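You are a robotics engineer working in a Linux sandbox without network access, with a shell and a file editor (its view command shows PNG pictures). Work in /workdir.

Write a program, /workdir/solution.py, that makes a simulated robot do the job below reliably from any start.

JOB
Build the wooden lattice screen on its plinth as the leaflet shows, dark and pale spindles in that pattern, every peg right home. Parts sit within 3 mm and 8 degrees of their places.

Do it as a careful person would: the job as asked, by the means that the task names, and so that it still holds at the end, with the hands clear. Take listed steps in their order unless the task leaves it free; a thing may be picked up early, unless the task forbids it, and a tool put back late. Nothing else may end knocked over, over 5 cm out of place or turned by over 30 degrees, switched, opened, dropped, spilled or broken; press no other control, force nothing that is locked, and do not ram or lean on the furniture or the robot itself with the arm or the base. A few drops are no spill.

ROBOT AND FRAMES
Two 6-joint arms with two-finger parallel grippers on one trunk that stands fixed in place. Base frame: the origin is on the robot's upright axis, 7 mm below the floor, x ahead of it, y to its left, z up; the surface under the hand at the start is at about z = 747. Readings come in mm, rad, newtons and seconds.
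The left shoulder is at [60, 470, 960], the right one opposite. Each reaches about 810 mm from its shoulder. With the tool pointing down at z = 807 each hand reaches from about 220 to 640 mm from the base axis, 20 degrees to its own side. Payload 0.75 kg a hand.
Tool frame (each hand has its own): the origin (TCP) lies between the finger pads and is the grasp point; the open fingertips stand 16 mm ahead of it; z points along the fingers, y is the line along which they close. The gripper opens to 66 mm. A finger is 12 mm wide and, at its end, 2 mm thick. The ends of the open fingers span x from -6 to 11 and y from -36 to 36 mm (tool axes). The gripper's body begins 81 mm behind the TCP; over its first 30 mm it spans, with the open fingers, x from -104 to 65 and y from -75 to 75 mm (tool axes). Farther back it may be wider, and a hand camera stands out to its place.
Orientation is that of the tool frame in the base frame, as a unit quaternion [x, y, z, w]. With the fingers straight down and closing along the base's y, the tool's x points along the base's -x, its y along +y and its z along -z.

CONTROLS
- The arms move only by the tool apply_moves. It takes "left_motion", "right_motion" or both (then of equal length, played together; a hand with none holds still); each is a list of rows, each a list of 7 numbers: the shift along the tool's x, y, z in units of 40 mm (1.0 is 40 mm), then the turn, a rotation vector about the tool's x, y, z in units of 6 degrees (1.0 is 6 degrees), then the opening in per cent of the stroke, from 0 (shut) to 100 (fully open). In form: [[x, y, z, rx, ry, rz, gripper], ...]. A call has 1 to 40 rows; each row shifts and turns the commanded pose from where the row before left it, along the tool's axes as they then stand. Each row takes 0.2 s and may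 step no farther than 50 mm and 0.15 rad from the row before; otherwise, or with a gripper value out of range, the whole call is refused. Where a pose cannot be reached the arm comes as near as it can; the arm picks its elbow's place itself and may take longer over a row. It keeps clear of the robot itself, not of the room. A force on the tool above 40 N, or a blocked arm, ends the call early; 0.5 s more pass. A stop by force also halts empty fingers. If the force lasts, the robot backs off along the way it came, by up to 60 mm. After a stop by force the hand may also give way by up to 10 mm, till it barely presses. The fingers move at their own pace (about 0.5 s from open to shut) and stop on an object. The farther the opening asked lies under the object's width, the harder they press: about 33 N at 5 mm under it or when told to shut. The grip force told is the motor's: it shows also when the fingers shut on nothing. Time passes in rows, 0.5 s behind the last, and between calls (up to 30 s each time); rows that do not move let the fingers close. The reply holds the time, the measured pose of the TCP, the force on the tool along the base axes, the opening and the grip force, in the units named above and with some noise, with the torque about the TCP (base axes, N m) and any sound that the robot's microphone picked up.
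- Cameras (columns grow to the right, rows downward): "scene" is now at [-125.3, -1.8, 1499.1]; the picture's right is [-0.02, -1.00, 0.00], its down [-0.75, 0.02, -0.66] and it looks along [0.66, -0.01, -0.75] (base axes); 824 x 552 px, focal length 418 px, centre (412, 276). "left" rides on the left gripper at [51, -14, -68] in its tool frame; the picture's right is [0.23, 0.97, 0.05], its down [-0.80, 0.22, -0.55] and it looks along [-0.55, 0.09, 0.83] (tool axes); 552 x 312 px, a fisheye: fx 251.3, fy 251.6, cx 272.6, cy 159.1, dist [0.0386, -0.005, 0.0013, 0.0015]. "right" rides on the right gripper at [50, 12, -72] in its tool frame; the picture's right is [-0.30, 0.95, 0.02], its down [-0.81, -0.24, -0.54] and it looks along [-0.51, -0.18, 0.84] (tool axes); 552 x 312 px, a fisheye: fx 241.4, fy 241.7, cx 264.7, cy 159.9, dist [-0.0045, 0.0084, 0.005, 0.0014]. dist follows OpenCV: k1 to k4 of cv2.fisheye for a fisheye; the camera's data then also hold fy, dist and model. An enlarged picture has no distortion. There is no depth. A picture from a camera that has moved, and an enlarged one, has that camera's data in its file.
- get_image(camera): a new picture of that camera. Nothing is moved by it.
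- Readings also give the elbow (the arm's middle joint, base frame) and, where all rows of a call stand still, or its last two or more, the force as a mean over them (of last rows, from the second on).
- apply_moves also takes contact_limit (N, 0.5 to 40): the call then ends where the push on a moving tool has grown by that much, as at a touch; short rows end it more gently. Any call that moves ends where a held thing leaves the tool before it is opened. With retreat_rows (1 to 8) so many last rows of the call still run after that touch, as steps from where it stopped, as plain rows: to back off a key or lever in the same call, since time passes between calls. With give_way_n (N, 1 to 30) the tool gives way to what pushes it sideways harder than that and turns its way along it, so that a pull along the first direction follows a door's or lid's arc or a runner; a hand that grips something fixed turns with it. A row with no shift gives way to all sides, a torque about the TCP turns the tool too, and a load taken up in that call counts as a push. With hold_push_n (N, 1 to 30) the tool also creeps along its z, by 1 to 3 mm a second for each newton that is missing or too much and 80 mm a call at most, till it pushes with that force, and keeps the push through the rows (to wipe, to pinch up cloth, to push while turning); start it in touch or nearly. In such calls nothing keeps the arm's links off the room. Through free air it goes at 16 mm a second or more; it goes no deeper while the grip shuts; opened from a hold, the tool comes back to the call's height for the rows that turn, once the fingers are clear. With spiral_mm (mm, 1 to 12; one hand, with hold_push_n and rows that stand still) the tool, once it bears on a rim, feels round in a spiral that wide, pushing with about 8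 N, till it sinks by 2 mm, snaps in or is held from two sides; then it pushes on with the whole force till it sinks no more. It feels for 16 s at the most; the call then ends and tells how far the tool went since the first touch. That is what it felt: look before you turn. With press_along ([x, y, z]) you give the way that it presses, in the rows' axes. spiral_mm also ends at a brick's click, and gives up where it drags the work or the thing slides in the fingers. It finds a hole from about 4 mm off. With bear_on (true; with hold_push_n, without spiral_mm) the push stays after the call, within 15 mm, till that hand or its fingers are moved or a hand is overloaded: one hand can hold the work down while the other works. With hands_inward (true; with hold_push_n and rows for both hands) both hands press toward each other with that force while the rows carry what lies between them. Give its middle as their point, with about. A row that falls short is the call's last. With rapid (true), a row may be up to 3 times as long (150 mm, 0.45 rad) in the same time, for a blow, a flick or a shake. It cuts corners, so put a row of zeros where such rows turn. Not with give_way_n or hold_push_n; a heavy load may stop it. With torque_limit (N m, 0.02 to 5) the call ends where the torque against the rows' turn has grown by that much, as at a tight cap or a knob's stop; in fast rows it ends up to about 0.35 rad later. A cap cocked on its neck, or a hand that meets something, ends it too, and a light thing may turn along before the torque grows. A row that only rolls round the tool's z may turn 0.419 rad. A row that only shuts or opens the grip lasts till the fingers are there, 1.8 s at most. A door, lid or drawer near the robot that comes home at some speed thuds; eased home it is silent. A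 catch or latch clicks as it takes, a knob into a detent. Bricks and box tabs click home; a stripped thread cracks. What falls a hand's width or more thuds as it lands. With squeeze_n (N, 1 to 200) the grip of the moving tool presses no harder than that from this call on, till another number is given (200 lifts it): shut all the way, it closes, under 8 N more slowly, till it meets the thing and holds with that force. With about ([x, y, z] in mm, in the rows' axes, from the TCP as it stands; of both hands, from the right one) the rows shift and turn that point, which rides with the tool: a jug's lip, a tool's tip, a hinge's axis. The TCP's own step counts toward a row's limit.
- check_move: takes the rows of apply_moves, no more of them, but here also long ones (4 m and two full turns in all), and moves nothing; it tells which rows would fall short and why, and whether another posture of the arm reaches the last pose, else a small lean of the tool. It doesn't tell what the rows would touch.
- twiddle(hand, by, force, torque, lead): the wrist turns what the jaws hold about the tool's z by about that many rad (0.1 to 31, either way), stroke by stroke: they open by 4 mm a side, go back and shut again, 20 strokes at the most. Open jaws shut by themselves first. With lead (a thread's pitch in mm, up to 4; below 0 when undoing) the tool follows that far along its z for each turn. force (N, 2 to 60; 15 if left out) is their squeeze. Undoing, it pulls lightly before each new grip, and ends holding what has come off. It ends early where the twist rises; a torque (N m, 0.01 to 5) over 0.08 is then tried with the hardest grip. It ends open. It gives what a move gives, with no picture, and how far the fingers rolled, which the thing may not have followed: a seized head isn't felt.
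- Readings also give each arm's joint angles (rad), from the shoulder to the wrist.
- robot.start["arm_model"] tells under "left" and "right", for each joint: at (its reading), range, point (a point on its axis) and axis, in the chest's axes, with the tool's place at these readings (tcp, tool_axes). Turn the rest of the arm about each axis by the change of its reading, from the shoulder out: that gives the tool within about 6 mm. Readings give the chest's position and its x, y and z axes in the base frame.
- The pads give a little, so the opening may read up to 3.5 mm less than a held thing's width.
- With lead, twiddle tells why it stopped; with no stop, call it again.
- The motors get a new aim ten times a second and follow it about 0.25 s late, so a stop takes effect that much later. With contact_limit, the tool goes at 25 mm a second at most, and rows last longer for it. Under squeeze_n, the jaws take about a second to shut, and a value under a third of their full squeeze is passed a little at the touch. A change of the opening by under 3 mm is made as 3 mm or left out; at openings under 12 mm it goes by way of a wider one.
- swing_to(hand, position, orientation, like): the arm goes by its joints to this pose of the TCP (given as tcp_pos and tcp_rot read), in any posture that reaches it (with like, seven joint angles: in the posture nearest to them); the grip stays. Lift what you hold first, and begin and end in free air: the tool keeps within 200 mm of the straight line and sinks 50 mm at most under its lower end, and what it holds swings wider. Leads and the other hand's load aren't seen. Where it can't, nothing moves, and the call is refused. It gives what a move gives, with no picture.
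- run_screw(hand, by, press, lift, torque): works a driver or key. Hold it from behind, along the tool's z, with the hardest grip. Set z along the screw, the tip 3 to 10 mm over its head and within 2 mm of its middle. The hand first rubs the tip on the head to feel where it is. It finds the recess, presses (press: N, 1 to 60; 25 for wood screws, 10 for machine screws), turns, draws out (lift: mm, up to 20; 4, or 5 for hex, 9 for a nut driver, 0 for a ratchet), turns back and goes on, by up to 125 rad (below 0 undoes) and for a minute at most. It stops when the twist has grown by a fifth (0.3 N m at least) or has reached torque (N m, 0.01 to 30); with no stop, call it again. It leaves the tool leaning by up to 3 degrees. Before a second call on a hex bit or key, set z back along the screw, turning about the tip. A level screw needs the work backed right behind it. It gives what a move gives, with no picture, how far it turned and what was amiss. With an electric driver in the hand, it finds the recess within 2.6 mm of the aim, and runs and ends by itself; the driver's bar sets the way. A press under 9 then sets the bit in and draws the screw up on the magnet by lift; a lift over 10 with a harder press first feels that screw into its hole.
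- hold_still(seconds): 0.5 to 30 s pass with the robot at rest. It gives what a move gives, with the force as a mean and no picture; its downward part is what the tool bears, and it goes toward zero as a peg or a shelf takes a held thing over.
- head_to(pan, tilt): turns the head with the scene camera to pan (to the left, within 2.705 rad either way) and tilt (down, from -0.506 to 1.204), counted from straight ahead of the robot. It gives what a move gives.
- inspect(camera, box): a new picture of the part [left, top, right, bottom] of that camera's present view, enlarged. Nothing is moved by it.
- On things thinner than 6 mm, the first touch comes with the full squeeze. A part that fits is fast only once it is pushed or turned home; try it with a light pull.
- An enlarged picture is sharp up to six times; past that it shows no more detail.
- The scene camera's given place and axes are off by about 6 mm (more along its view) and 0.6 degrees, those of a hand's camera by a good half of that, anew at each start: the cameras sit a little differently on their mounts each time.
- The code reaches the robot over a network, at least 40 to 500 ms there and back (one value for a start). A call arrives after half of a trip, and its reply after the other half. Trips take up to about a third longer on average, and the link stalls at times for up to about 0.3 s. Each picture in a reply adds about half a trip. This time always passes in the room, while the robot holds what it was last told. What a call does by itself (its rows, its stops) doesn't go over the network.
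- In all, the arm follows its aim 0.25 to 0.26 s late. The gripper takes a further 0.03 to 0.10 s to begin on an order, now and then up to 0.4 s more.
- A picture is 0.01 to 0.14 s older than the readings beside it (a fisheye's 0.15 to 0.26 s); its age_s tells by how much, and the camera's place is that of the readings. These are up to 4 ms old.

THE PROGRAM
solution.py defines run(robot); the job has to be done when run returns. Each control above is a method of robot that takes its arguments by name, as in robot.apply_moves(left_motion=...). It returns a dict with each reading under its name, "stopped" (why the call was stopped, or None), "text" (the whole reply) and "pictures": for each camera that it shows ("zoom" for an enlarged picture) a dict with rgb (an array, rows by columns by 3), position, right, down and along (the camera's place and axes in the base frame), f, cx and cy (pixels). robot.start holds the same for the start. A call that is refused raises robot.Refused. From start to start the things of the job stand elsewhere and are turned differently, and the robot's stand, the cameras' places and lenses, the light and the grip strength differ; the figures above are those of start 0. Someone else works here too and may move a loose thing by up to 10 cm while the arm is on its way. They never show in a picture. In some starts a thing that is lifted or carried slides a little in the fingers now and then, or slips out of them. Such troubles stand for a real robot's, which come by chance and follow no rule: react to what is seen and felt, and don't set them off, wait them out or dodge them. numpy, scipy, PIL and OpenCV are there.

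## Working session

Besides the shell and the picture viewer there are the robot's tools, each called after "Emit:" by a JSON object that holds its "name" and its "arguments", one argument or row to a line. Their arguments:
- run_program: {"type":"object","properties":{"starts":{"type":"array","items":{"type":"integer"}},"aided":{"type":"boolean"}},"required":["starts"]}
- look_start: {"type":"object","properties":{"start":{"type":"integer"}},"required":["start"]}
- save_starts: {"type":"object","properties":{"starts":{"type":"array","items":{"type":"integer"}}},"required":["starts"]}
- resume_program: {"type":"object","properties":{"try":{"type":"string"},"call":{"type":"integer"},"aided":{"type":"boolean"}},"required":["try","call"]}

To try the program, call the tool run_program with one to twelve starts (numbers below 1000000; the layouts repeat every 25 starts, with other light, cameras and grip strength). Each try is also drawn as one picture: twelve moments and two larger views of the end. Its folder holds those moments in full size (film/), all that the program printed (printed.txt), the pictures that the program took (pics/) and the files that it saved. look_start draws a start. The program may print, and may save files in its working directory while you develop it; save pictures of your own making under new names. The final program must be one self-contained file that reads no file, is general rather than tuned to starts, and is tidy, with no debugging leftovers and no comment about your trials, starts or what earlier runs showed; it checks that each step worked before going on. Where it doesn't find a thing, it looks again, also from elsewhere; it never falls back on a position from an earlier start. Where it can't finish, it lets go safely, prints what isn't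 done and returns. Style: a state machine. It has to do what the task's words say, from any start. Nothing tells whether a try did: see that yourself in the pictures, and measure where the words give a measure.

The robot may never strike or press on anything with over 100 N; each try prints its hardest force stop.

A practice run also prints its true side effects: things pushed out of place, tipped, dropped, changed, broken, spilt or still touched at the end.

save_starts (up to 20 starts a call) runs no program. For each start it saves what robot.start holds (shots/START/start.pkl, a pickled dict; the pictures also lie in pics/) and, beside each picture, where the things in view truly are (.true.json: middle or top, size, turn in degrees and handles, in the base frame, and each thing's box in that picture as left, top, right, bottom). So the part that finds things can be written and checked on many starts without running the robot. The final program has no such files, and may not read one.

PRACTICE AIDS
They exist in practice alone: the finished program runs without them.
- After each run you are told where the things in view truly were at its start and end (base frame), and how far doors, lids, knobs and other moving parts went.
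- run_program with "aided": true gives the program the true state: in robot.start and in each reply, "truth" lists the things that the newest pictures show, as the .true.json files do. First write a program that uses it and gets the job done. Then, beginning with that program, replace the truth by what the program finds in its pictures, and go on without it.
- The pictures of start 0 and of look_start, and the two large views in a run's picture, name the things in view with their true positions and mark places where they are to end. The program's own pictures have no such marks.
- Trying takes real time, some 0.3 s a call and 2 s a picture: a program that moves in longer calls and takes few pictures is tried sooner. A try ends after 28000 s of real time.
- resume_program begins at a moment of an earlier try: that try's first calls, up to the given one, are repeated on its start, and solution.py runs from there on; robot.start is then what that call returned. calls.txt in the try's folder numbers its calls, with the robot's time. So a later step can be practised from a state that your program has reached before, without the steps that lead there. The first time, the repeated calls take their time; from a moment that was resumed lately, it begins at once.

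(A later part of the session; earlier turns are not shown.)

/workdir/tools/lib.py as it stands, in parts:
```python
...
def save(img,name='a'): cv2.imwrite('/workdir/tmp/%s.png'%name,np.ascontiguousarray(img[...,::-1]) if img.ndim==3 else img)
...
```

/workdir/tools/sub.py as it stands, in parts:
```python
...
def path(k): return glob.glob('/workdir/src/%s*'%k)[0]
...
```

Emit:
{"name": "run_program", "arguments": {
  "starts": [71,72,73,74,75,76,77,78,79,80,82,83]
}}

```text
start 71: the program ran to its end; ended at 1156 s after 902 calls; force stops 0; side effects: none; picture: runs/037_start71/film.png
truly, at the start (base frame, mm): screen plinth middle [485.0, -10.0, 762.0], turned -102.0 degrees; grooved stile middle [393.0, 242.0, 854.0], turned -29.0 degrees; grooved stile middle [411.0, -375.0, 854.0], turned -78.0 degrees; dark spindle middle [595.0, -309.0, 783.0], turned -13.0 degrees; pale spindle middle [402.0, 406.0, 778.0], turned -95.0 degrees; pale spindle middle [525.0, 278.0, 786.0], turned 166.0 degrees; dark spindle middle [531.0, -320.0, 783.0], turned -177.0 degrees; turned bar middle [314.0, -11.0, 760.0], turned -89.0 degrees; pale spindle middle [428.0, -424.0, 778.0], turned -89.0 degrees; dark spindle middle [341.0, 285.0, 778.0], turned -117.0 degrees; dark spindle middle [556.0, -400.0, 760.0], turned 12.0 degrees; pale spindle middle [559.0, 245.0, 778.0], turned 133.0 degrees; turned bar middle [275.0, -268.0, 760.0], turned -91.0 degrees; dark spindle middle [488.0, -359.0, 786.0], turned -53.0 degrees; pale spindle middle [511.0, 329.0, 786.0], turned 161.0 degrees; dark spindle middle [529.0, 413.0, 761.0], turned -64.0 degrees
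truly, at the end (base frame, mm): screen plinth middle [485.0, -9.0, 762.0], turned -102.0 degrees; grooved stile middle [510.0, 115.0, 860.0], turned -101.0 degrees; grooved stile middle [460.0, -133.0, 860.0], turned 78.0 degrees; dark spindle middle [469.0, -84.0, 793.0], turned 7.0 degrees; pale spindle middle [490.0, 15.0, 793.0], turned -137.0 degrees; pale spindle middle [489.0, 15.0, 910.0], turned -146.0 degrees; dark spindle middle [479.0, -35.0, 851.0], turned 122.0 degrees; turned bar middle [484.0, -10.0, 822.0], turned -102.0 degrees; pale spindle middle [469.0, -84.0, 851.0], turned -51.0 degrees; dark spindle middle [500.0, 65.0, 793.0], turned -179.0 degrees; dark spindle middle [469.0, -84.0, 910.0], turned -77.0 degrees; pale spindle middle [479.0, -34.0, 910.0], turned 161.0 degrees; turned bar middle [484.0, -10.0, 880.0], turned -102.0 degrees; dark spindle middle [500.0, 65.0, 910.0], turned -85.0 degrees; pale spindle middle [500.0, 65.0, 851.0], turned 109.0 degrees; pale spindle middle [479.0, -34.0, 793.0], turned -53.0 degrees
The lattice screen is built.

start 72: the program ran to its end; ended at 1441 s after 866 calls; force stops 0; side effects: none; picture: runs/037_start72/film.png
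truly, at the start (base frame, mm): screen plinth middle [470.0, -13.0, 764.0], turned 97.0 degrees; grooved stile middle [525.0, 301.0, 853.0], turned -89.0 degrees; grooved stile middle [363.0, -373.0, 853.0], turned -87.0 degrees; dark spindle middle [336.0, -293.0, 780.0], turned 106.0 degrees; pale spindle middle [250.0, 306.0, 780.0], turned 170.0 degrees; pale spindle middle [342.0, 356.0, 780.0], turned -56.0 degrees; dark spindle middle [547.0, -322.0, 778.0], turned 164.0 degrees; turned bar middle [275.0, -33.0, 762.0], turned 91.0 degrees; pale spindle middle [381.0, -456.0, 780.0], turned 20.0 degrees; dark spindle middle [295.0, 242.0, 780.0], turned 45.0 degrees; dark spindle middle [422.0, -273.0, 774.0], turned 36.0 degrees; pale spindle middle [475.0, 213.0, 780.0], turned -117.0 degrees; turned bar middle [336.0, -54.0, 762.0], turned 85.0 degrees; dark spindle middle [439.0, -369.0, 787.0], turned 93.0 degrees; pale spindle middle [390.0, 213.0, 780.0], turned 54.0 degrees; pale spindle middle [457.0, -407.0, 780.0], turned -179.0 degrees
truly, at the end (base frame, mm): screen plinth middle [472.0, -14.0, 764.0], turned 97.0 degrees; grooved stile middle [456.0, 109.0, 860.0], turned -83.0 degrees; grooved stile middle [488.0, -137.0, 860.0], turned 97.0 degrees; dark spindle middle [475.0, -38.0, 851.0], turned -137.0 degrees; pale spindle middle [469.0, 11.0, 908.0], turned -112.0 degrees; pale spindle middle [462.0, 60.0, 851.0], turned -38.0 degrees; dark spindle middle [481.0, -87.0, 908.0], turned -118.0 degrees; turned bar middle [472.0, -14.0, 879.0], turned 97.0 degrees; pale spindle middle [481.0, -87.0, 851.0], turned 8.0 degrees; dark spindle middle [462.0, 60.0, 794.0], turned -5.0 degrees; dark spindle middle [462.0, 60.0, 908.0],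 turned -28.0 degrees; pale spindle middle [475.0, -38.0, 908.0], turned -109.0 degrees; turned bar middle [472.0, -14.0, 822.0], turned 97.0 degrees; dark spindle middle [481.0, -88.0, 794.0], turned 10.0 degrees; pale spindle middle [469.0, 11.0, 794.0], turned 82.0 degrees; pale spindle middle [475.0, -38.0, 794.0], turned 139.0 degrees
The lattice screen is built.

start 73: the program ran to its end; ended at 2018 s after 1286 calls; force stops 0; side effects: none; picture: runs/037_start73/film.png
truly, at the start (base frame, mm): screen plinth middle [458.0, 39.0, 760.0], turned -63.0 degrees; grooved stile middle [308.0, 306.0, 853.0], turned -166.0 degrees; grooved stile middle [451.0, -302.0, 853.0], turned -85.0 degrees; dark spindle middle [465.0, -213.0, 777.0], turned 54.0 degrees; pale spindle middle [502.0, 342.0, 785.0], turned 101.0 degrees; pale spindle middle [443.0, 331.0, 785.0], turned 101.0 degrees; dark spindle middle [544.0, -331.0, 777.0], turned 85.0 degrees; turned bar middle [327.0, 18.0, 758.0], turned 110.0 degrees; pale spindle middle [451.0, -380.0, 777.0], turned -147.0 degrees; dark spindle middle [338.0, 280.0, 777.0], turned 42.0 degrees; dark spindle middle [589.0, -290.0, 785.0], turned 95.0 degrees; pale spindle middle [552.0, 319.0, 777.0], turned 130.0 degrees; turned bar middle [373.0, 6.0, 758.0], turned 105.0 degrees; dark spindle middle [576.0, -190.0, 777.0], turned 157.0 degrees; pale spindle middle [429.0, 406.0, 782.0], turned -150.0 degrees; pale spindle middle [474.0, -298.0, 775.0], turned 6.0 degrees
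truly, at the end (base frame, mm): screen plinth middle [459.0, 39.0, 760.0], turned -63.0 degrees; grooved stile middle [401.0, 154.0, 860.0], turned -63.0 degrees; grooved stile middle [516.0, -75.0, 860.0], turned 117.0 degrees; dark spindle middle [447.0, 62.0, 851.0], turned 123.0 degrees; pale spindle middle [470.0, 16.0, 792.0], turned 108.0 degrees; pale spindle middle [447.0, 62.0, 792.0], turned 77.0 degrees; dark spindle middle [424.0, 108.0, 792.0], turned 59.0 degrees; turned bar middle [459.0, 39.0, 821.0], turned 116.0 degrees; pale spindle middle [493.0, -30.0, 851.0], turned -162.0 degrees; dark spindle middle [493.0, -30.0, 910.0], turned -81.0 degrees; dark spindle middle [470.0, 16.0, 851.0], turned 52.0 degrees; pale spindle middle [470.0, 16.0, 910.0], turned 178.0 degrees; turned bar middle [459.0, 39.0, 880.0], turned 117.0 degrees; dark spindle middle [493.0, -30.0, 792.0], turned 176.0 degrees; pale spindle middle [424.0, 108.0, 851.0], turned -115.0 degrees; pale spindle middle [447.0, 61.0, 910.0], turned 162.0 degrees
In state grasp: the pale spindle does not sit in the fingers.
In state approach: the pale spindle is no longer where it was.
The lattice screen is built.

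start 74: the program ran to its end; ended at 1577 s after 1030 calls; force stops 0; side effects: none; picture: runs/037_start74/film.png
truly, at the start (base frame, mm): screen plinth middle [519.0, 9.0, 766.0], turned -81.0 degrees; grooved stile middle [553.0, 378.0, 859.0], turned -76.0 degrees; grooved stile middle [456.0, -355.0, 859.0], turned -101.0 degrees; dark spindle middle [434.0, -248.0, 783.0], turned -77.0 degrees; pale spindle middle [263.0, 338.0, 783.0], turned 30.0 degrees; pale spindle middle [308.0, 330.0, 783.0], turned 116.0 degrees; dark spindle middle [633.0, -233.0, 764.0], turned -159.0 degrees; turned bar middle [339.0, -4.0, 764.0], turned 97.0 degrees; pale spindle middle [404.0, -378.0, 783.0], turned -27.0 degrees; dark spindle middle [293.0, 251.0, 783.0], turned 39.0 degrees; dark spindle middle [565.0, -316.0, 788.0], turned -171.0 degrees; pale spindle middle [485.0, 336.0, 788.0], turned -169.0 degrees; turned bar middle [432.0, -5.0, 764.0], turned 98.0 degrees; dark spindle middle [494.0, -349.0, 781.0], turned -171.0 degrees; pale spindle middle [397.0, 252.0, 783.0], turned 42.0 degrees; pale spindle middle [640.0, -375.0, 783.0], turned 144.0 degrees
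truly, at the end (base frame, mm): screen plinth middle [519.0, 9.0, 766.0], turned -81.0 degrees; grooved stile middle [500.0, 136.0, 866.0], turned -80.0 degrees; grooved stile middle [538.0, -118.0, 866.0], turned 99.0 degrees; dark spindle middle [515.0, 34.0, 857.0], turned -126.0 degrees; pale spindle middle [515.0, 34.0, 916.0], turned 118.0 degrees; pale spindle middle [508.0, 85.0, 857.0], turned -155.0 degrees; dark spindle middle [531.0, -67.0, 916.0], turned -67.0 degrees; turned bar middle [519.0, 9.0, 827.0], turned 99.0 degrees; pale spindle middle [523.0, -16.0, 798.0], turned 42.0 degrees; dark spindle middle [523.0, -17.0, 857.0], turned -109.0 degrees; dark spindle middle [531.0, -67.0, 798.0], turned 138.0 degrees; pale spindle middle [523.0, -17.0, 916.0], turned 149.0 degrees; turned bar middle [519.0, 9.0, 886.0], turned 99.0 degrees; dark spindle middle [507.0, 85.0, 916.0], turned -106.0 degrees; pale spindle middle [515.0, 35.0, 798.0], turned 83.0 degrees; pale spindle middle [531.0, -67.0, 857.0], turned 146.0 degrees
In state lift: the bar has slipped out of the fingers.
The lattice screen is built.

start 75: the program ran to its end; ended at 1158 s after 935 calls; force stops 0; side effects: none; picture: runs/037_start75/film.png
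truly, at the start (base frame, mm): screen plinth middle [482.0, -7.0, 768.0], turned -71.0 degrees; grooved stile middle [370.0, 269.0, 857.0], turned -106.0 degrees; grooved stile middle [433.0, -358.0, 857.0], turned 70.0 degrees; dark spindle middle [384.0, -278.0, 784.0], turned 18.0 degrees; pale spindle middle [264.0, 327.0, 784.0], turned -90.0 degrees; pale spindle middle [399.0, 386.0, 784.0], turned -135.0 degrees; dark spindle middle [575.0, -252.0, 767.0], turned 9.0 degrees; turned bar middle [319.0, -167.0, 766.0], turned 95.0 degrees; pale spindle middle [440.0, -401.0, 784.0], turned -112.0 degrees; dark spindle middle [277.0, 270.0, 784.0], turned 31.0 degrees; dark spindle middle [478.0, -262.0, 784.0], turned -96.0 degrees; pale spindle middle [483.0, 256.0, 784.0], turned 171.0 degrees; turned bar middle [369.0, -30.0, 766.0], turned -79.0 degrees; dark spindle middle [552.0, -251.0, 784.0], turned -52.0 degrees; pale spindle middle [406.0, 247.0, 784.0], turned -174.0 degrees; pale spindle middle [601.0, -390.0, 784.0], turned 99.0 degrees
truly, at the end (base frame, mm): screen plinth middle [482.0, -7.0, 768.0], turned -71.0 degrees; grooved stile middle [442.0, 108.0, 864.0], turned -70.0 degrees; grooved stile middle [522.0, -123.0, 864.0], turned 110.0 degrees; dark spindle middle [490.0, -31.0, 855.0], turned 47.0 degrees; pale spindle middle [490.0, -31.0, 911.0], turned -11.0 degrees; pale spindle middle [458.0, 62.0, 855.0], turned -124.0 degrees; dark spindle middle [506.0, -77.0, 911.0], turned -165.0 degrees; turned bar middle [482.0, -7.0, 883.0], turned 109.0 degrees; pale spindle middle [506.0, -77.0, 855.0], turned -56.0 degrees; dark spindle middle [458.0, 62.0, 911.0], turned -67.0 degrees; dark spindle middle [474.0, 16.0, 855.0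], turned -5.0 degrees; pale spindle middle [474.0, 16.0, 798.0], turned -144.0 degrees; turned bar middle [482.0, -8.0, 827.0], turned -71.0 degrees; dark spindle middle [506.0, -77.0, 798.0], turned -33.0 degrees; pale spindle middle [474.0, 16.0, 911.0], turned -15.0 degrees; pale spindle middle [490.0, -31.0, 798.0], turned 109.0 degrees
In state grasp: the dark spindle does not sit in the fingers.
solution.py:928: RuntimeWarning: Mean of empty slice.
  points, tangents, self.share = points[seen], tangents[seen], seen.mean()
  ret = ret.dtype.type(ret / rcount)
The lattice screen is built.

start 76: the program ran to its end; ended at 1423 s after 925 calls; force stops 0; side effects: none; picture: runs/037_start76/film.png
truly, at the start (base frame, mm): screen plinth middle [514.0, -31.0, 754.0], turned -110.0 degrees; grooved stile middle [646.0, 281.0, 846.0], turned -100.0 degrees; grooved stile middle [326.0, -353.0, 846.0], turned -102.0 degrees; dark spindle middle [299.0, -302.0, 770.0], turned -7.0 degrees; pale spindle middle [467.0, 309.0, 768.0], turned 164.0 degrees; pale spindle middle [518.0, 334.0, 770.0], turned 69.0 degrees; dark spindle middle [406.0, -433.0, 770.0], turned -120.0 degrees; turned bar middle [333.0, -1.0, 752.0], turned 77.0 degrees; pale spindle middle [293.0, -384.0, 770.0], turned 50.0 degrees; dark spindle middle [440.0, 232.0, 770.0], turned 148.0 degrees; dark spindle middle [408.0, -271.0, 768.0], turned 150.0 degrees; pale spindle middle [674.0, 213.0, 770.0], turned 94.0 degrees; turned bar middle [375.0, -27.0, 752.0], turned 71.0 degrees; dark spindle middle [490.0, -295.0, 755.0], turned 157.0 degrees; pale spindle middle [501.0, 252.0, 778.0], turned -100.0 degrees; pale spindle middle [342.0, -263.0, 764.0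], turned -151.0 degrees
truly, at the end (base frame, mm): screen plinth middle [513.0, -31.0, 754.0], turned -110.0 degrees; grooved stile middle [556.0, 89.0, 853.0], turned -109.0 degrees; grooved stile middle [470.0, -151.0, 853.0], turned 69.0 degrees; dark spindle middle [521.0, -7.0, 844.0], turned 43.0 degrees; pale spindle middle [521.0, -7.0, 903.0], turned 124.0 degrees; pale spindle middle [539.0, 41.0, 844.0], turned 139.0 degrees; dark spindle middle [487.0, -103.0, 785.0], turned -130.0 degrees; turned bar middle [513.0, -32.0, 873.0], turned 70.0 degrees; pale spindle middle [504.0, -55.0, 785.0], turned 53.0 degrees; dark spindle middle [539.0, 41.0, 903.0], turned -153.0 degrees; dark spindle middle [487.0, -104.0, 903.0], turned 149.0 degrees; pale spindle middle [487.0, -104.0, 844.0], turned 42.0 degrees; turned bar middle [513.0, -31.0, 814.0], turned 70.0 degrees; dark spindle middle [504.0, -55.0, 844.0], turned -94.0 degrees; pale spindle middle [522.0, -7.0, 785.0], turned -127.0 degrees; pale spindle middle [504.0, -55.0, 903.0], turned 148.0 degrees
The lattice screen is built.

start 77: the program ran to its end; ended at 1346 s after 927 calls; force stops 0; side effects: none; picture: runs/037_start77/film.png
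truly, at the start (base frame, mm): screen plinth middle [476.0, -135.0, 760.0], turned -92.0 degrees; grooved stile middle [403.0, 206.0, 854.0], turned 71.0 degrees; grooved stile middle [340.0, -452.0, 854.0], turned 117.0 degrees; dark spindle middle [308.0, -343.0, 758.0], turned -47.0 degrees; pale spindle middle [383.0, 273.0, 777.0], turned -143.0 degrees; pale spindle middle [569.0, 179.0, 782.0], turned -15.0 degrees; dark spindle middle [368.0, -506.0, 777.0], turned -167.0 degrees; turned bar middle [300.0, -224.0, 758.0], turned -98.0 degrees; pale spindle middle [254.0, -431.0, 777.0], turned 138.0 degrees; dark spindle middle [291.0, 140.0, 777.0], turned -116.0 degrees; dark spindle middle [423.0, -349.0, 777.0], turned -45.0 degrees; pale spindle middle [497.0, 231.0, 785.0], turned -75.0 degrees; turned bar middle [348.0, -120.0, 758.0], turned -78.0 degrees; dark spindle middle [410.0, -433.0, 782.0], turned -91.0 degrees; pale spindle middle [446.0, 132.0, 777.0], turned 160.0 degrees; pale spindle middle [437.0, -541.0, 777.0], turned 156.0 degrees
truly, at the end (base frame, mm): screen plinth middle [476.0, -135.0, 760.0], turned -92.0 degrees; grooved stile middle [482.0, -5.0, 861.0], turned -92.0 degrees; grooved stile middle [471.0, -265.0, 861.0], turned 87.0 degrees; dark spindle middle [473.0, -213.0, 912.0], turned -77.0 degrees; pale spindle middle [480.0, -57.0, 852.0], turned 167.0 degrees; pale spindle middle [475.0, -161.0, 912.0], turned -79.0 degrees; dark spindle middle [473.0, -213.0, 792.0], turned 151.0 degrees; turned bar middle [476.0, -135.0, 822.0], turned -93.0 degrees; pale spindle middle [475.0, -161.0, 792.0], turned -114.0 degrees; dark spindle middle [477.0, -109.0, 852.0], turned -160.0 degrees; dark spindle middle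 [480.0, -57.0, 792.0], turned 23.0 degrees; pale spindle middle [478.0, -109.0, 912.0], turned -77.0 degrees; turned bar middle [476.0, -135.0, 882.0], turned -93.0 degrees; dark spindle middle [475.0, -161.0, 852.0], turned 47.0 degrees; pale spindle middle [473.0, -213.0, 852.0], turned 98.0 degrees; pale spindle middle [478.0, -109.0, 792.0], turned -156.0 degrees
The lattice screen is built.

start 78: the program ran to its end; ended at 1454 s after 1078 calls; force stops 0; side effects: none; picture: runs/037_start78/film.png
truly, at the start (base frame, mm): screen plinth middle [542.0, -109.0, 757.0], turned -97.0 degrees; grooved stile middle [507.0, 193.0, 849.0], turned 155.0 degrees; grooved stile middle [377.0, -433.0, 849.0], turned -90.0 degrees; dark spindle middle [325.0, -312.0, 773.0], turned 63.0 degrees; pale spindle middle [510.0, 292.0, 773.0], turned 84.0 degrees; pale spindle middle [564.0, 327.0, 773.0], turned -135.0 degrees; dark spindle middle [519.0, -404.0, 778.0], turned 142.0 degrees; turned bar middle [376.0, -59.0, 755.0], turned 83.0 degrees; pale spindle middle [285.0, -355.0, 773.0], turned 55.0 degrees; dark spindle middle [441.0, 258.0, 773.0], turned 6.0 degrees; dark spindle middle [421.0, -335.0, 773.0], turned -43.0 degrees; pale spindle middle [629.0, 144.0, 773.0], turned 17.0 degrees; turned bar middle [441.0, -57.0, 755.0], turned 65.0 degrees; dark spindle middle [495.0, -349.0, 773.0], turned -117.0 degrees; pale spindle middle [543.0, 137.0, 759.0], turned -8.0 degrees; pale spindle middle [463.0, -504.0, 773.0], turned 180.0 degrees
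truly, at the end (base frame, mm): screen plinth middle [542.0, -109.0, 757.0], turned -97.0 degrees; grooved stile middle [558.0, 17.0, 856.0], turned -98.0 degrees; grooved stile middle [527.0, -236.0, 856.0], turned 82.0 degrees; dark spindle middle [552.0, -34.0, 788.0], turned 156.0 degrees; pale spindle middle [551.0, -34.0, 847.0], turned 87.0 degrees; pale spindle middle [533.0, -186.0, 847.0], turned 139.0 degrees; dark spindle middle [545.0, -84.0, 847.0], turned 94.0 degrees; turned bar middle [542.0, -110.0, 817.0], turned 83.0 degrees; pale spindle middle [545.0, -84.0, 788.0], turned 175.0 degrees; dark spindle middle [552.0, -34.0, 906.0], turned -1.0 degrees; dark spindle middle [533.0, -186.0, 788.0], turned -40.0 degrees; pale spindle middle [545.0, -85.0, 906.0], turned 30.0 degrees; turned bar middle [542.0, -110.0, 876.0], turned 83.0 degrees; dark spindle middle [539.0, -135.0, 847.0], turned -173.0 degrees; pale spindle middle [539.0, -135.0, 906.0], turned -72.0 degrees; pale spindle middle [539.0, -135.0, 788.0], turned 153.0 degrees
In state approach: the bar is no longer where it was.
The lattice screen is built.

start 79: the program ran to its end; ended at 1391 s after 1014 calls; force stops 0; side effects: none; picture: runs/037_start79/film.png
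truly, at the start (base frame, mm): screen plinth middle [522.0, 20.0, 752.0], turned 72.0 degrees; grooved stile middle [591.0, 379.0, 839.0], turned 111.0 degrees; grooved stile middle [584.0, -270.0, 839.0], turned 83.0 degrees; dark spindle middle [370.0, -255.0, 768.0], turned -82.0 degrees; pale spindle middle [349.0, 355.0, 768.0], turned 94.0 degrees; pale spindle middle [434.0, 426.0, 768.0], turned 100.0 degrees; dark spindle middle [450.0, -304.0, 775.0], turned -97.0 degrees; turned bar middle [319.0, 31.0, 750.0], turned 85.0 degrees; pale spindle middle [401.0, -386.0, 768.0], turned 79.0 degrees; dark spindle middle [304.0, 317.0, 768.0], turned -150.0 degrees; dark spindle middle [435.0, -219.0, 768.0], turned -6.0 degrees; pale spindle middle [527.0, 317.0, 775.0], turned 82.0 degrees; turned bar middle [404.0, 6.0, 750.0], turned 83.0 degrees; dark spindle middle [525.0, -229.0, 768.0], turned -4.0 degrees; pale spindle middle [481.0, 274.0, 759.0], turned 170.0 degrees; pale spindle middle [568.0, -387.0, 751.0], turned 166.0 degrees
truly, at the end (base frame, mm): screen plinth middle [522.0, 20.0, 752.0], turned 72.0 degrees; grooved stile middle [560.0, 134.0, 846.0], turned -109.0 degrees; grooved stile middle [484.0, -94.0, 846.0], turned 72.0 degrees; dark spindle middle [514.0, -3.0, 837.0], turned -30.0 degrees; pale spindle middle [529.0, 42.0, 782.0], turned 121.0 degrees; pale spindle middle [514.0, -3.0, 782.0], turned 40.0 degrees; dark spindle middle [545.0, 88.0, 892.0], turned -15.0 degrees; turned bar middle [522.0, 20.0, 865.0], turned 71.0 degrees; pale spindle middle [498.0, -49.0, 837.0], turned 150.0 degrees; dark spindle middle [545.0, 88.0, 782.0], turned 180.0 degrees; dark spindle middle [499.0, -49.0, 782.0], turned -34.0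 degrees; pale spindle middle [545.0, 88.0, 837.0], turned 24.0 degrees; turned bar middle [522.0, 20.0, 809.0], turned 71.0 degrees; dark spindle middle [499.0, -49.0, 892.0], turned -12.0 degrees; pale spindle middle [529.0, 43.0, 892.0], turned 135.0 degrees; pale spindle middle [514.0, -3.0, 892.0], turned -42.0 degrees
In state approach: the rail is no longer where it was.
The lattice screen is built.

start 80: the program ran to its end; ended at 1111 s after 919 calls; force stops 0; side effects: none; picture: runs/037_start80/film.png
truly, at the start (base frame, mm): screen plinth middle [491.0, 23.0, 769.0], turned -76.0 degrees; grooved stile middle [525.0, 383.0, 862.0], turned -78.0 degrees; grooved stile middle [420.0, -358.0, 862.0], turned -16.0 degrees; dark spindle middle [427.0, -251.0, 785.0], turned 80.0 degrees; pale spindle middle [341.0, 405.0, 767.0], turned -168.0 degrees; pale spindle middle [401.0, 413.0, 785.0], turned 29.0 degrees; dark spindle middle [539.0, -230.0, 767.0], turned -163.0 degrees; turned bar middle [314.0, 5.0, 767.0], turned 94.0 degrees; pale spindle middle [438.0, -409.0, 785.0], turned -1.0 degrees; dark spindle middle [287.0, 277.0, 767.0], turned 102.0 degrees; dark spindle middle [555.0, -331.0, 793.0], turned 101.0 degrees; pale spindle middle [520.0, 285.0, 785.0], turned 133.0 degrees; turned bar middle [364.0, -14.0, 767.0], turned 91.0 degrees; dark spindle middle [604.0, -188.0, 767.0], turned 30.0 degrees; pale spindle middle [380.0, 327.0, 790.0], turned 43.0 degrees; pale spindle middle [487.0, -290.0, 783.0], turned 26.0 degrees
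truly, at the end (base frame, mm): screen plinth middle [491.0, 22.0, 769.0], turned -76.0 degrees; grooved stile middle [460.0, 147.0, 868.0], turned -76.0 degrees; grooved stile middle [522.0, -102.0, 868.0], turned 104.0 degrees; dark spindle middle [498.0, -3.0, 859.0], turned -46.0 degrees; pale spindle middle [497.0, -3.0, 918.0], turned -121.0 degrees; pale spindle middle [497.0, -3.0, 800.0], turned -51.0 degrees; dark spindle middle [509.0, -53.0, 918.0], turned 9.0 degrees; turned bar middle [491.0, 22.0, 889.0], turned 104.0 degrees; pale spindle middle [510.0, -53.0, 859.0], turned 33.0 degrees; dark spindle middle [485.0, 47.0, 859.0], turned -1.0 degrees; dark spindle middle [510.0, -53.0, 800.0], turned 117.0 degrees; pale spindle middle [485.0, 47.0, 800.0], turned 57.0 degrees; turned bar middle [491.0, 22.0, 830.0], turned 104.0 degrees; dark spindle middle [472.0, 97.0, 918.0], turned 165.0 degrees; pale spindle middle [472.0, 96.0, 859.0], turned 77.0 degrees; pale spindle middle [485.0, 47.0, 918.0], turned -139.0 degrees
In state approach: the bar is no longer where it was.
The lattice screen is built.

start 82: the program ran to its end; ended at 1306 s after 923 calls; force stops 0; side effects: none; picture: runs/037_start82/film.png
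truly, at the start (base frame, mm): screen plinth middle [485.0, -23.0, 752.0], turned -110.0 degrees; grooved stile middle [634.0, 293.0, 844.0], turned 26.0 degrees; grooved stile middle [561.0, -307.0, 844.0], turned 155.0 degrees; dark spindle middle [383.0, -252.0, 759.0], turned 161.0 degrees; pale spindle middle [324.0, 334.0, 768.0], turned 6.0 degrees; pale spindle middle [480.0, 401.0, 768.0], turned -68.0 degrees; dark spindle middle [421.0, -416.0, 768.0], turned 105.0 degrees; turned bar middle [328.0, -45.0, 750.0], turned -89.0 degrees; pale spindle middle [368.0, -415.0, 768.0], turned -148.0 degrees; dark spindle middle [434.0, 270.0, 776.0], turned 139.0 degrees; dark spindle middle [551.0, 268.0, 776.0], turned -72.0 degrees; pale spindle middle [425.0, -303.0, 776.0], turned -173.0 degrees; turned bar middle [382.0, 4.0, 750.0], turned 84.0 degrees; dark spindle middle [469.0, -320.0, 767.0], turned 33.0 degrees; pale spindle middle [492.0, 269.0, 776.0], turned 15.0 degrees; pale spindle middle [536.0, -420.0, 750.0], turned 175.0 degrees
truly, at the end (base frame, mm): screen plinth middle [485.0, -23.0, 752.0], turned -110.0 degrees; grooved stile middle [528.0, 96.0, 850.0], turned -109.0 degrees; grooved stile middle [442.0, -142.0, 850.0], turned 71.0 degrees; dark spindle middle [511.0, 48.0, 900.0], turned 115.0 degrees; pale spindle middle [511.0, 48.0, 841.0], turned 26.0 degrees; pale spindle middle [459.0, -94.0, 841.0], turned -107.0 degrees; dark spindle middle [459.0, -94.0, 783.0], turned 179.0 degrees; turned bar middle [485.0, -23.0, 870.0], turned -110.0 degrees; pale spindle middle [494.0, 1.0, 783.0], turned -63.0 degrees; dark spindle middle [494.0, 1.0, 841.0], turned 129.0 degrees; dark spindle middle [511.0, 49.0, 783.0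], turned -90.0 degrees; pale spindle middle [476.0, -47.0, 783.0], turned -115.0 degrees; turned bar middle [485.0, -23.0, 812.0], turned 70.0 degrees; dark spindle middle [459.0, -95.0, 900.0], turned 28.0 degrees; pale spindle middle [493.0, 1.0, 900.0], turned -14.0 degrees; pale spindle middle [476.0, -47.0, 900.0], turned -145.0 degrees
The lattice screen is built.

start 83: the program ran to its end; ended at 1351 s after 970 calls; force stops 0; side effects: none; picture: runs/037_start83/film.png
truly, at the start (base frame, mm): screen plinth middle [559.0, 45.0, 758.0], turned -97.0 degrees; grooved stile middle [396.0, 317.0, 852.0], turned 77.0 degrees; grooved stile middle [481.0, -301.0, 852.0], turned 139.0 degrees; dark spindle middle [432.0, -269.0, 775.0], turned 36.0 degrees; pale spindle middle [372.0, 341.0, 780.0], turned -9.0 degrees; pale spindle middle [441.0, 442.0, 775.0], turned 110.0 degrees; dark spindle middle [523.0, -369.0, 775.0], turned 136.0 degrees; turned bar middle [338.0, 36.0, 756.0], turned -74.0 degrees; pale spindle middle [382.0, -298.0, 775.0], turned 48.0 degrees; dark spindle middle [617.0, 434.0, 756.0], turned 14.0 degrees; dark spindle middle [480.0, -214.0, 775.0], turned 57.0 degrees; pale spindle middle [475.0, 372.0, 783.0], turned 91.0 degrees; turned bar middle [415.0, 8.0, 756.0], turned -70.0 degrees; dark spindle middle [559.0, -285.0, 783.0], turned 125.0 degrees; pale spindle middle [535.0, 373.0, 783.0], turned 91.0 degrees; pale spindle middle [589.0, -342.0, 775.0], turned 22.0 degrees
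truly, at the end (base frame, mm): screen plinth middle [559.0, 45.0, 758.0], turned -97.0 degrees; grooved stile middle [574.0, 174.0, 859.0], turned -96.0 degrees; grooved stile middle [544.0, -83.0, 859.0], turned 83.0 degrees; dark spindle middle [556.0, 20.0, 849.0], turned 77.0 degrees; pale spindle middle [556.0, 20.0, 909.0], turned 13.0 degrees; pale spindle middle [556.0, 20.0, 789.0], turned 38.0 degrees; dark spindle middle [550.0, -32.0, 789.0], turned 129.0 degrees; turned bar middle [559.0, 46.0, 819.0], turned -97.0 degrees; pale spindle middle [549.0, -31.0, 849.0], turned 32.0 degrees; dark spindle middle [562.0, 72.0, 849.0], turned -82.0 degrees; dark spindle middle [568.0, 123.0, 909.0], turned -160.0 degrees; pale spindle middle [568.0, 123.0, 849.0], turned 124.0 degrees; turned bar middle [559.0, 46.0, 879.0], turned -97.0 degrees; dark spindle middle [550.0, -31.0, 909.0], turned 59.0 degrees; pale spindle middle [562.0, 71.0, 789.0], turned 126.0 degrees; pale spindle middle [562.0, 71.0, 909.0], turned 57.0 degrees
The lattice screen is built.
```

```bash
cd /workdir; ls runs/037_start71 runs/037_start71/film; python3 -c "
from PIL import Image
import glob
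for f in sorted(glob.glob('runs/037_start71/film/*')): print(f, Image.open(f).size)
print(Image.open('runs/037_start71/film.png').size)"; ls runs/037_start71/pics | tail -12
```

```text
runs/037_start71:
calls.txt
film
film.png
pics
printed.txt
solution.py

runs/037_start71/film:
00_0s.png
01_36s.png
02_80s.png
03_108s.png
04_192s.png
05_272s.png
06_379s.png
07_529s.png
08_731s.png
09_858s.png
10_1003s.png
11_1156s.png
runs/037_start71/film/00_0s.png (640, 400)
runs/037_start71/film/01_36s.png (640, 400)
runs/037_start71/film/02_80s.png (640, 400)
runs/037_start71/film/03_108s.png (640, 400)
runs/037_start71/film/04_192s.png (640, 400)
runs/037_start71/film/05_272s.png (640, 400)
runs/037_start71/film/06_379s.png (640, 400)
runs/037_start71/film/07_529s.png (640, 400)
runs/037_start71/film/08_731s.png (640, 400)
runs/037_start71/film/09_858s.png (640, 400)
runs/037_start71/film/10_1003s.png (640, 400)
runs/037_start71/film/11_1156s.png (640, 400)
(1280, 1000)
945_zoom.json
945_zoom.png
947_zoom.json
947_zoom.png
951_zoom.json
951_zoom.png
952_zoom.json
952_zoom.png
954_zoom.json
954_zoom.png
955_zoom.json
955_zoom.png
```

View /workdir/runs/037_start71/film.png

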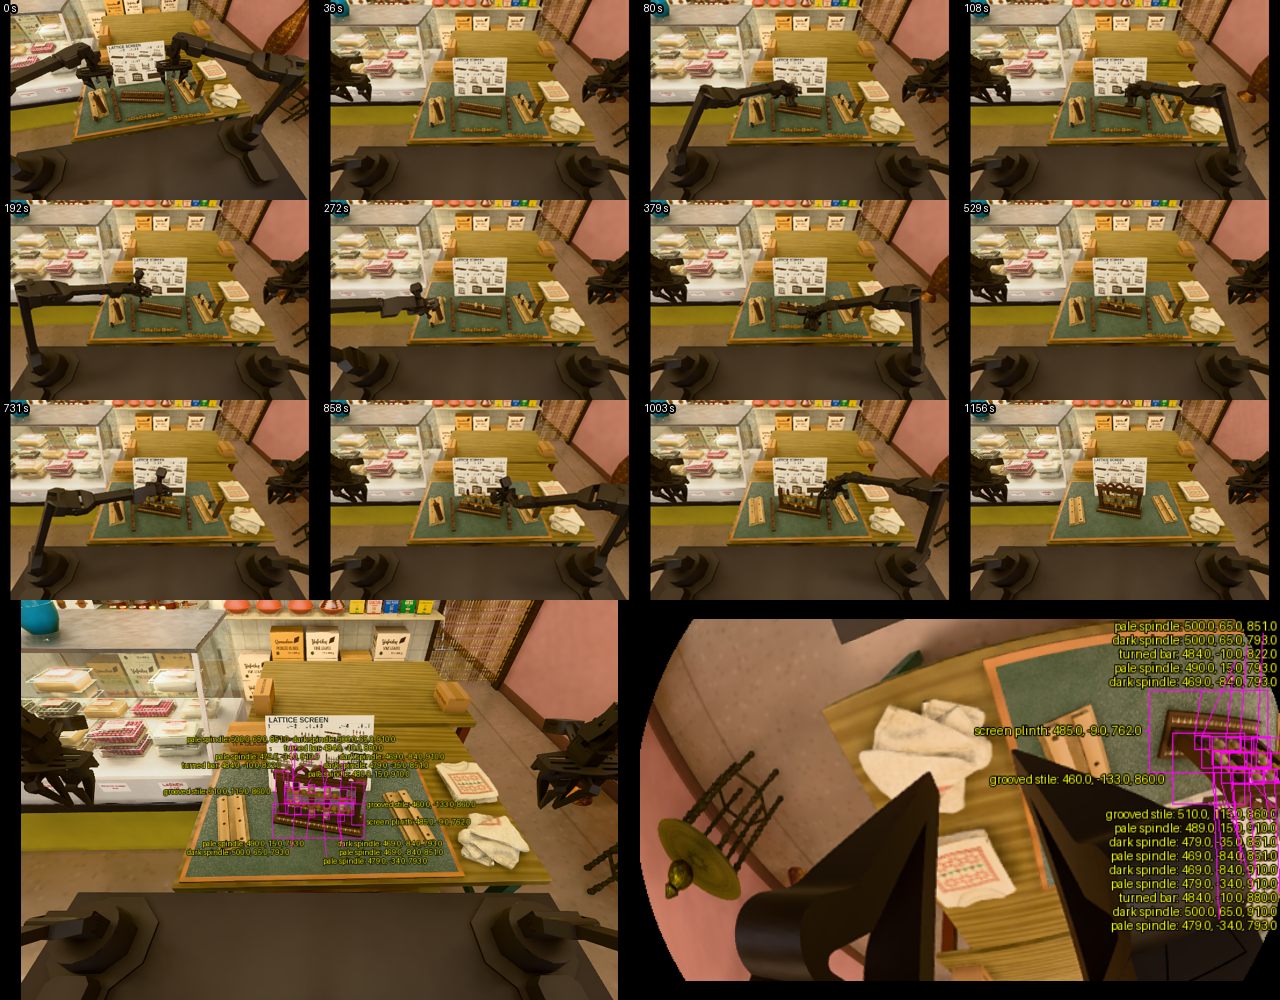

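```bash
cd /workdir && cat > tools/ends.py <<'E'
import sys,glob,os
from PIL import Image,ImageDraw
run=sys.argv[1]
ds=sorted(glob.glob('runs/%s_start*'%run),key=lambda d:int(d.split('start')[1]))
for part in range(0,len(ds),6):
    W=Image.new('RGB',(3*640,2*560))
    for k,d in enumerate(ds[part:part+6]):
        fs=sorted(glob.glob(d+'/pics/*_zoom.png'),key=lambda f:int(os.path.basename(f).split('_')[0]))
        im=Image.open(fs[-1]).convert('RGB'); print(d,fs[-1],im.size)
        s=min(640/im.width,560/im.height); im=im.resize((int(im.width*s),int(im.height*s)),Image.LANCZOS)
        ImageDraw.Draw(im).text((4,4),d[5:],fill=(255,255,0))
        W.paste(im,(k%3*640,k//3*560))
    W.save('tmp/ends%d.png'%(part//6))
E
python3 tools/ends.py 037
```

```text
runs/037_start71 runs/037_start71/pics/955_zoom.png (824, 552)
runs/037_start72 runs/037_start72/pics/923_zoom.png (824, 552)
runs/037_start73 runs/037_start73/pics/1351_zoom.png (824, 552)
runs/037_start74 runs/037_start74/pics/1090_zoom.png (824, 552)
runs/037_start75 runs/037_start75/pics/988_zoom.png (824, 552)
runs/037_start76 runs/037_start76/pics/984_zoom.png (824, 552)
runs/037_start77 runs/037_start77/pics/983_zoom.png (824, 552)
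runs/037_start78 runs/037_start78/pics/1134_zoom.png (824, 552)
runs/037_start79 runs/037_start79/pics/1069_zoom.png (824, 552)
runs/037_start80 runs/037_start80/pics/970_zoom.png (824, 552)
runs/037_start82 runs/037_start82/pics/979_zoom.png (824, 552)
runs/037_start83 runs/037_start83/pics/1024_zoom.png (824, 552)
```

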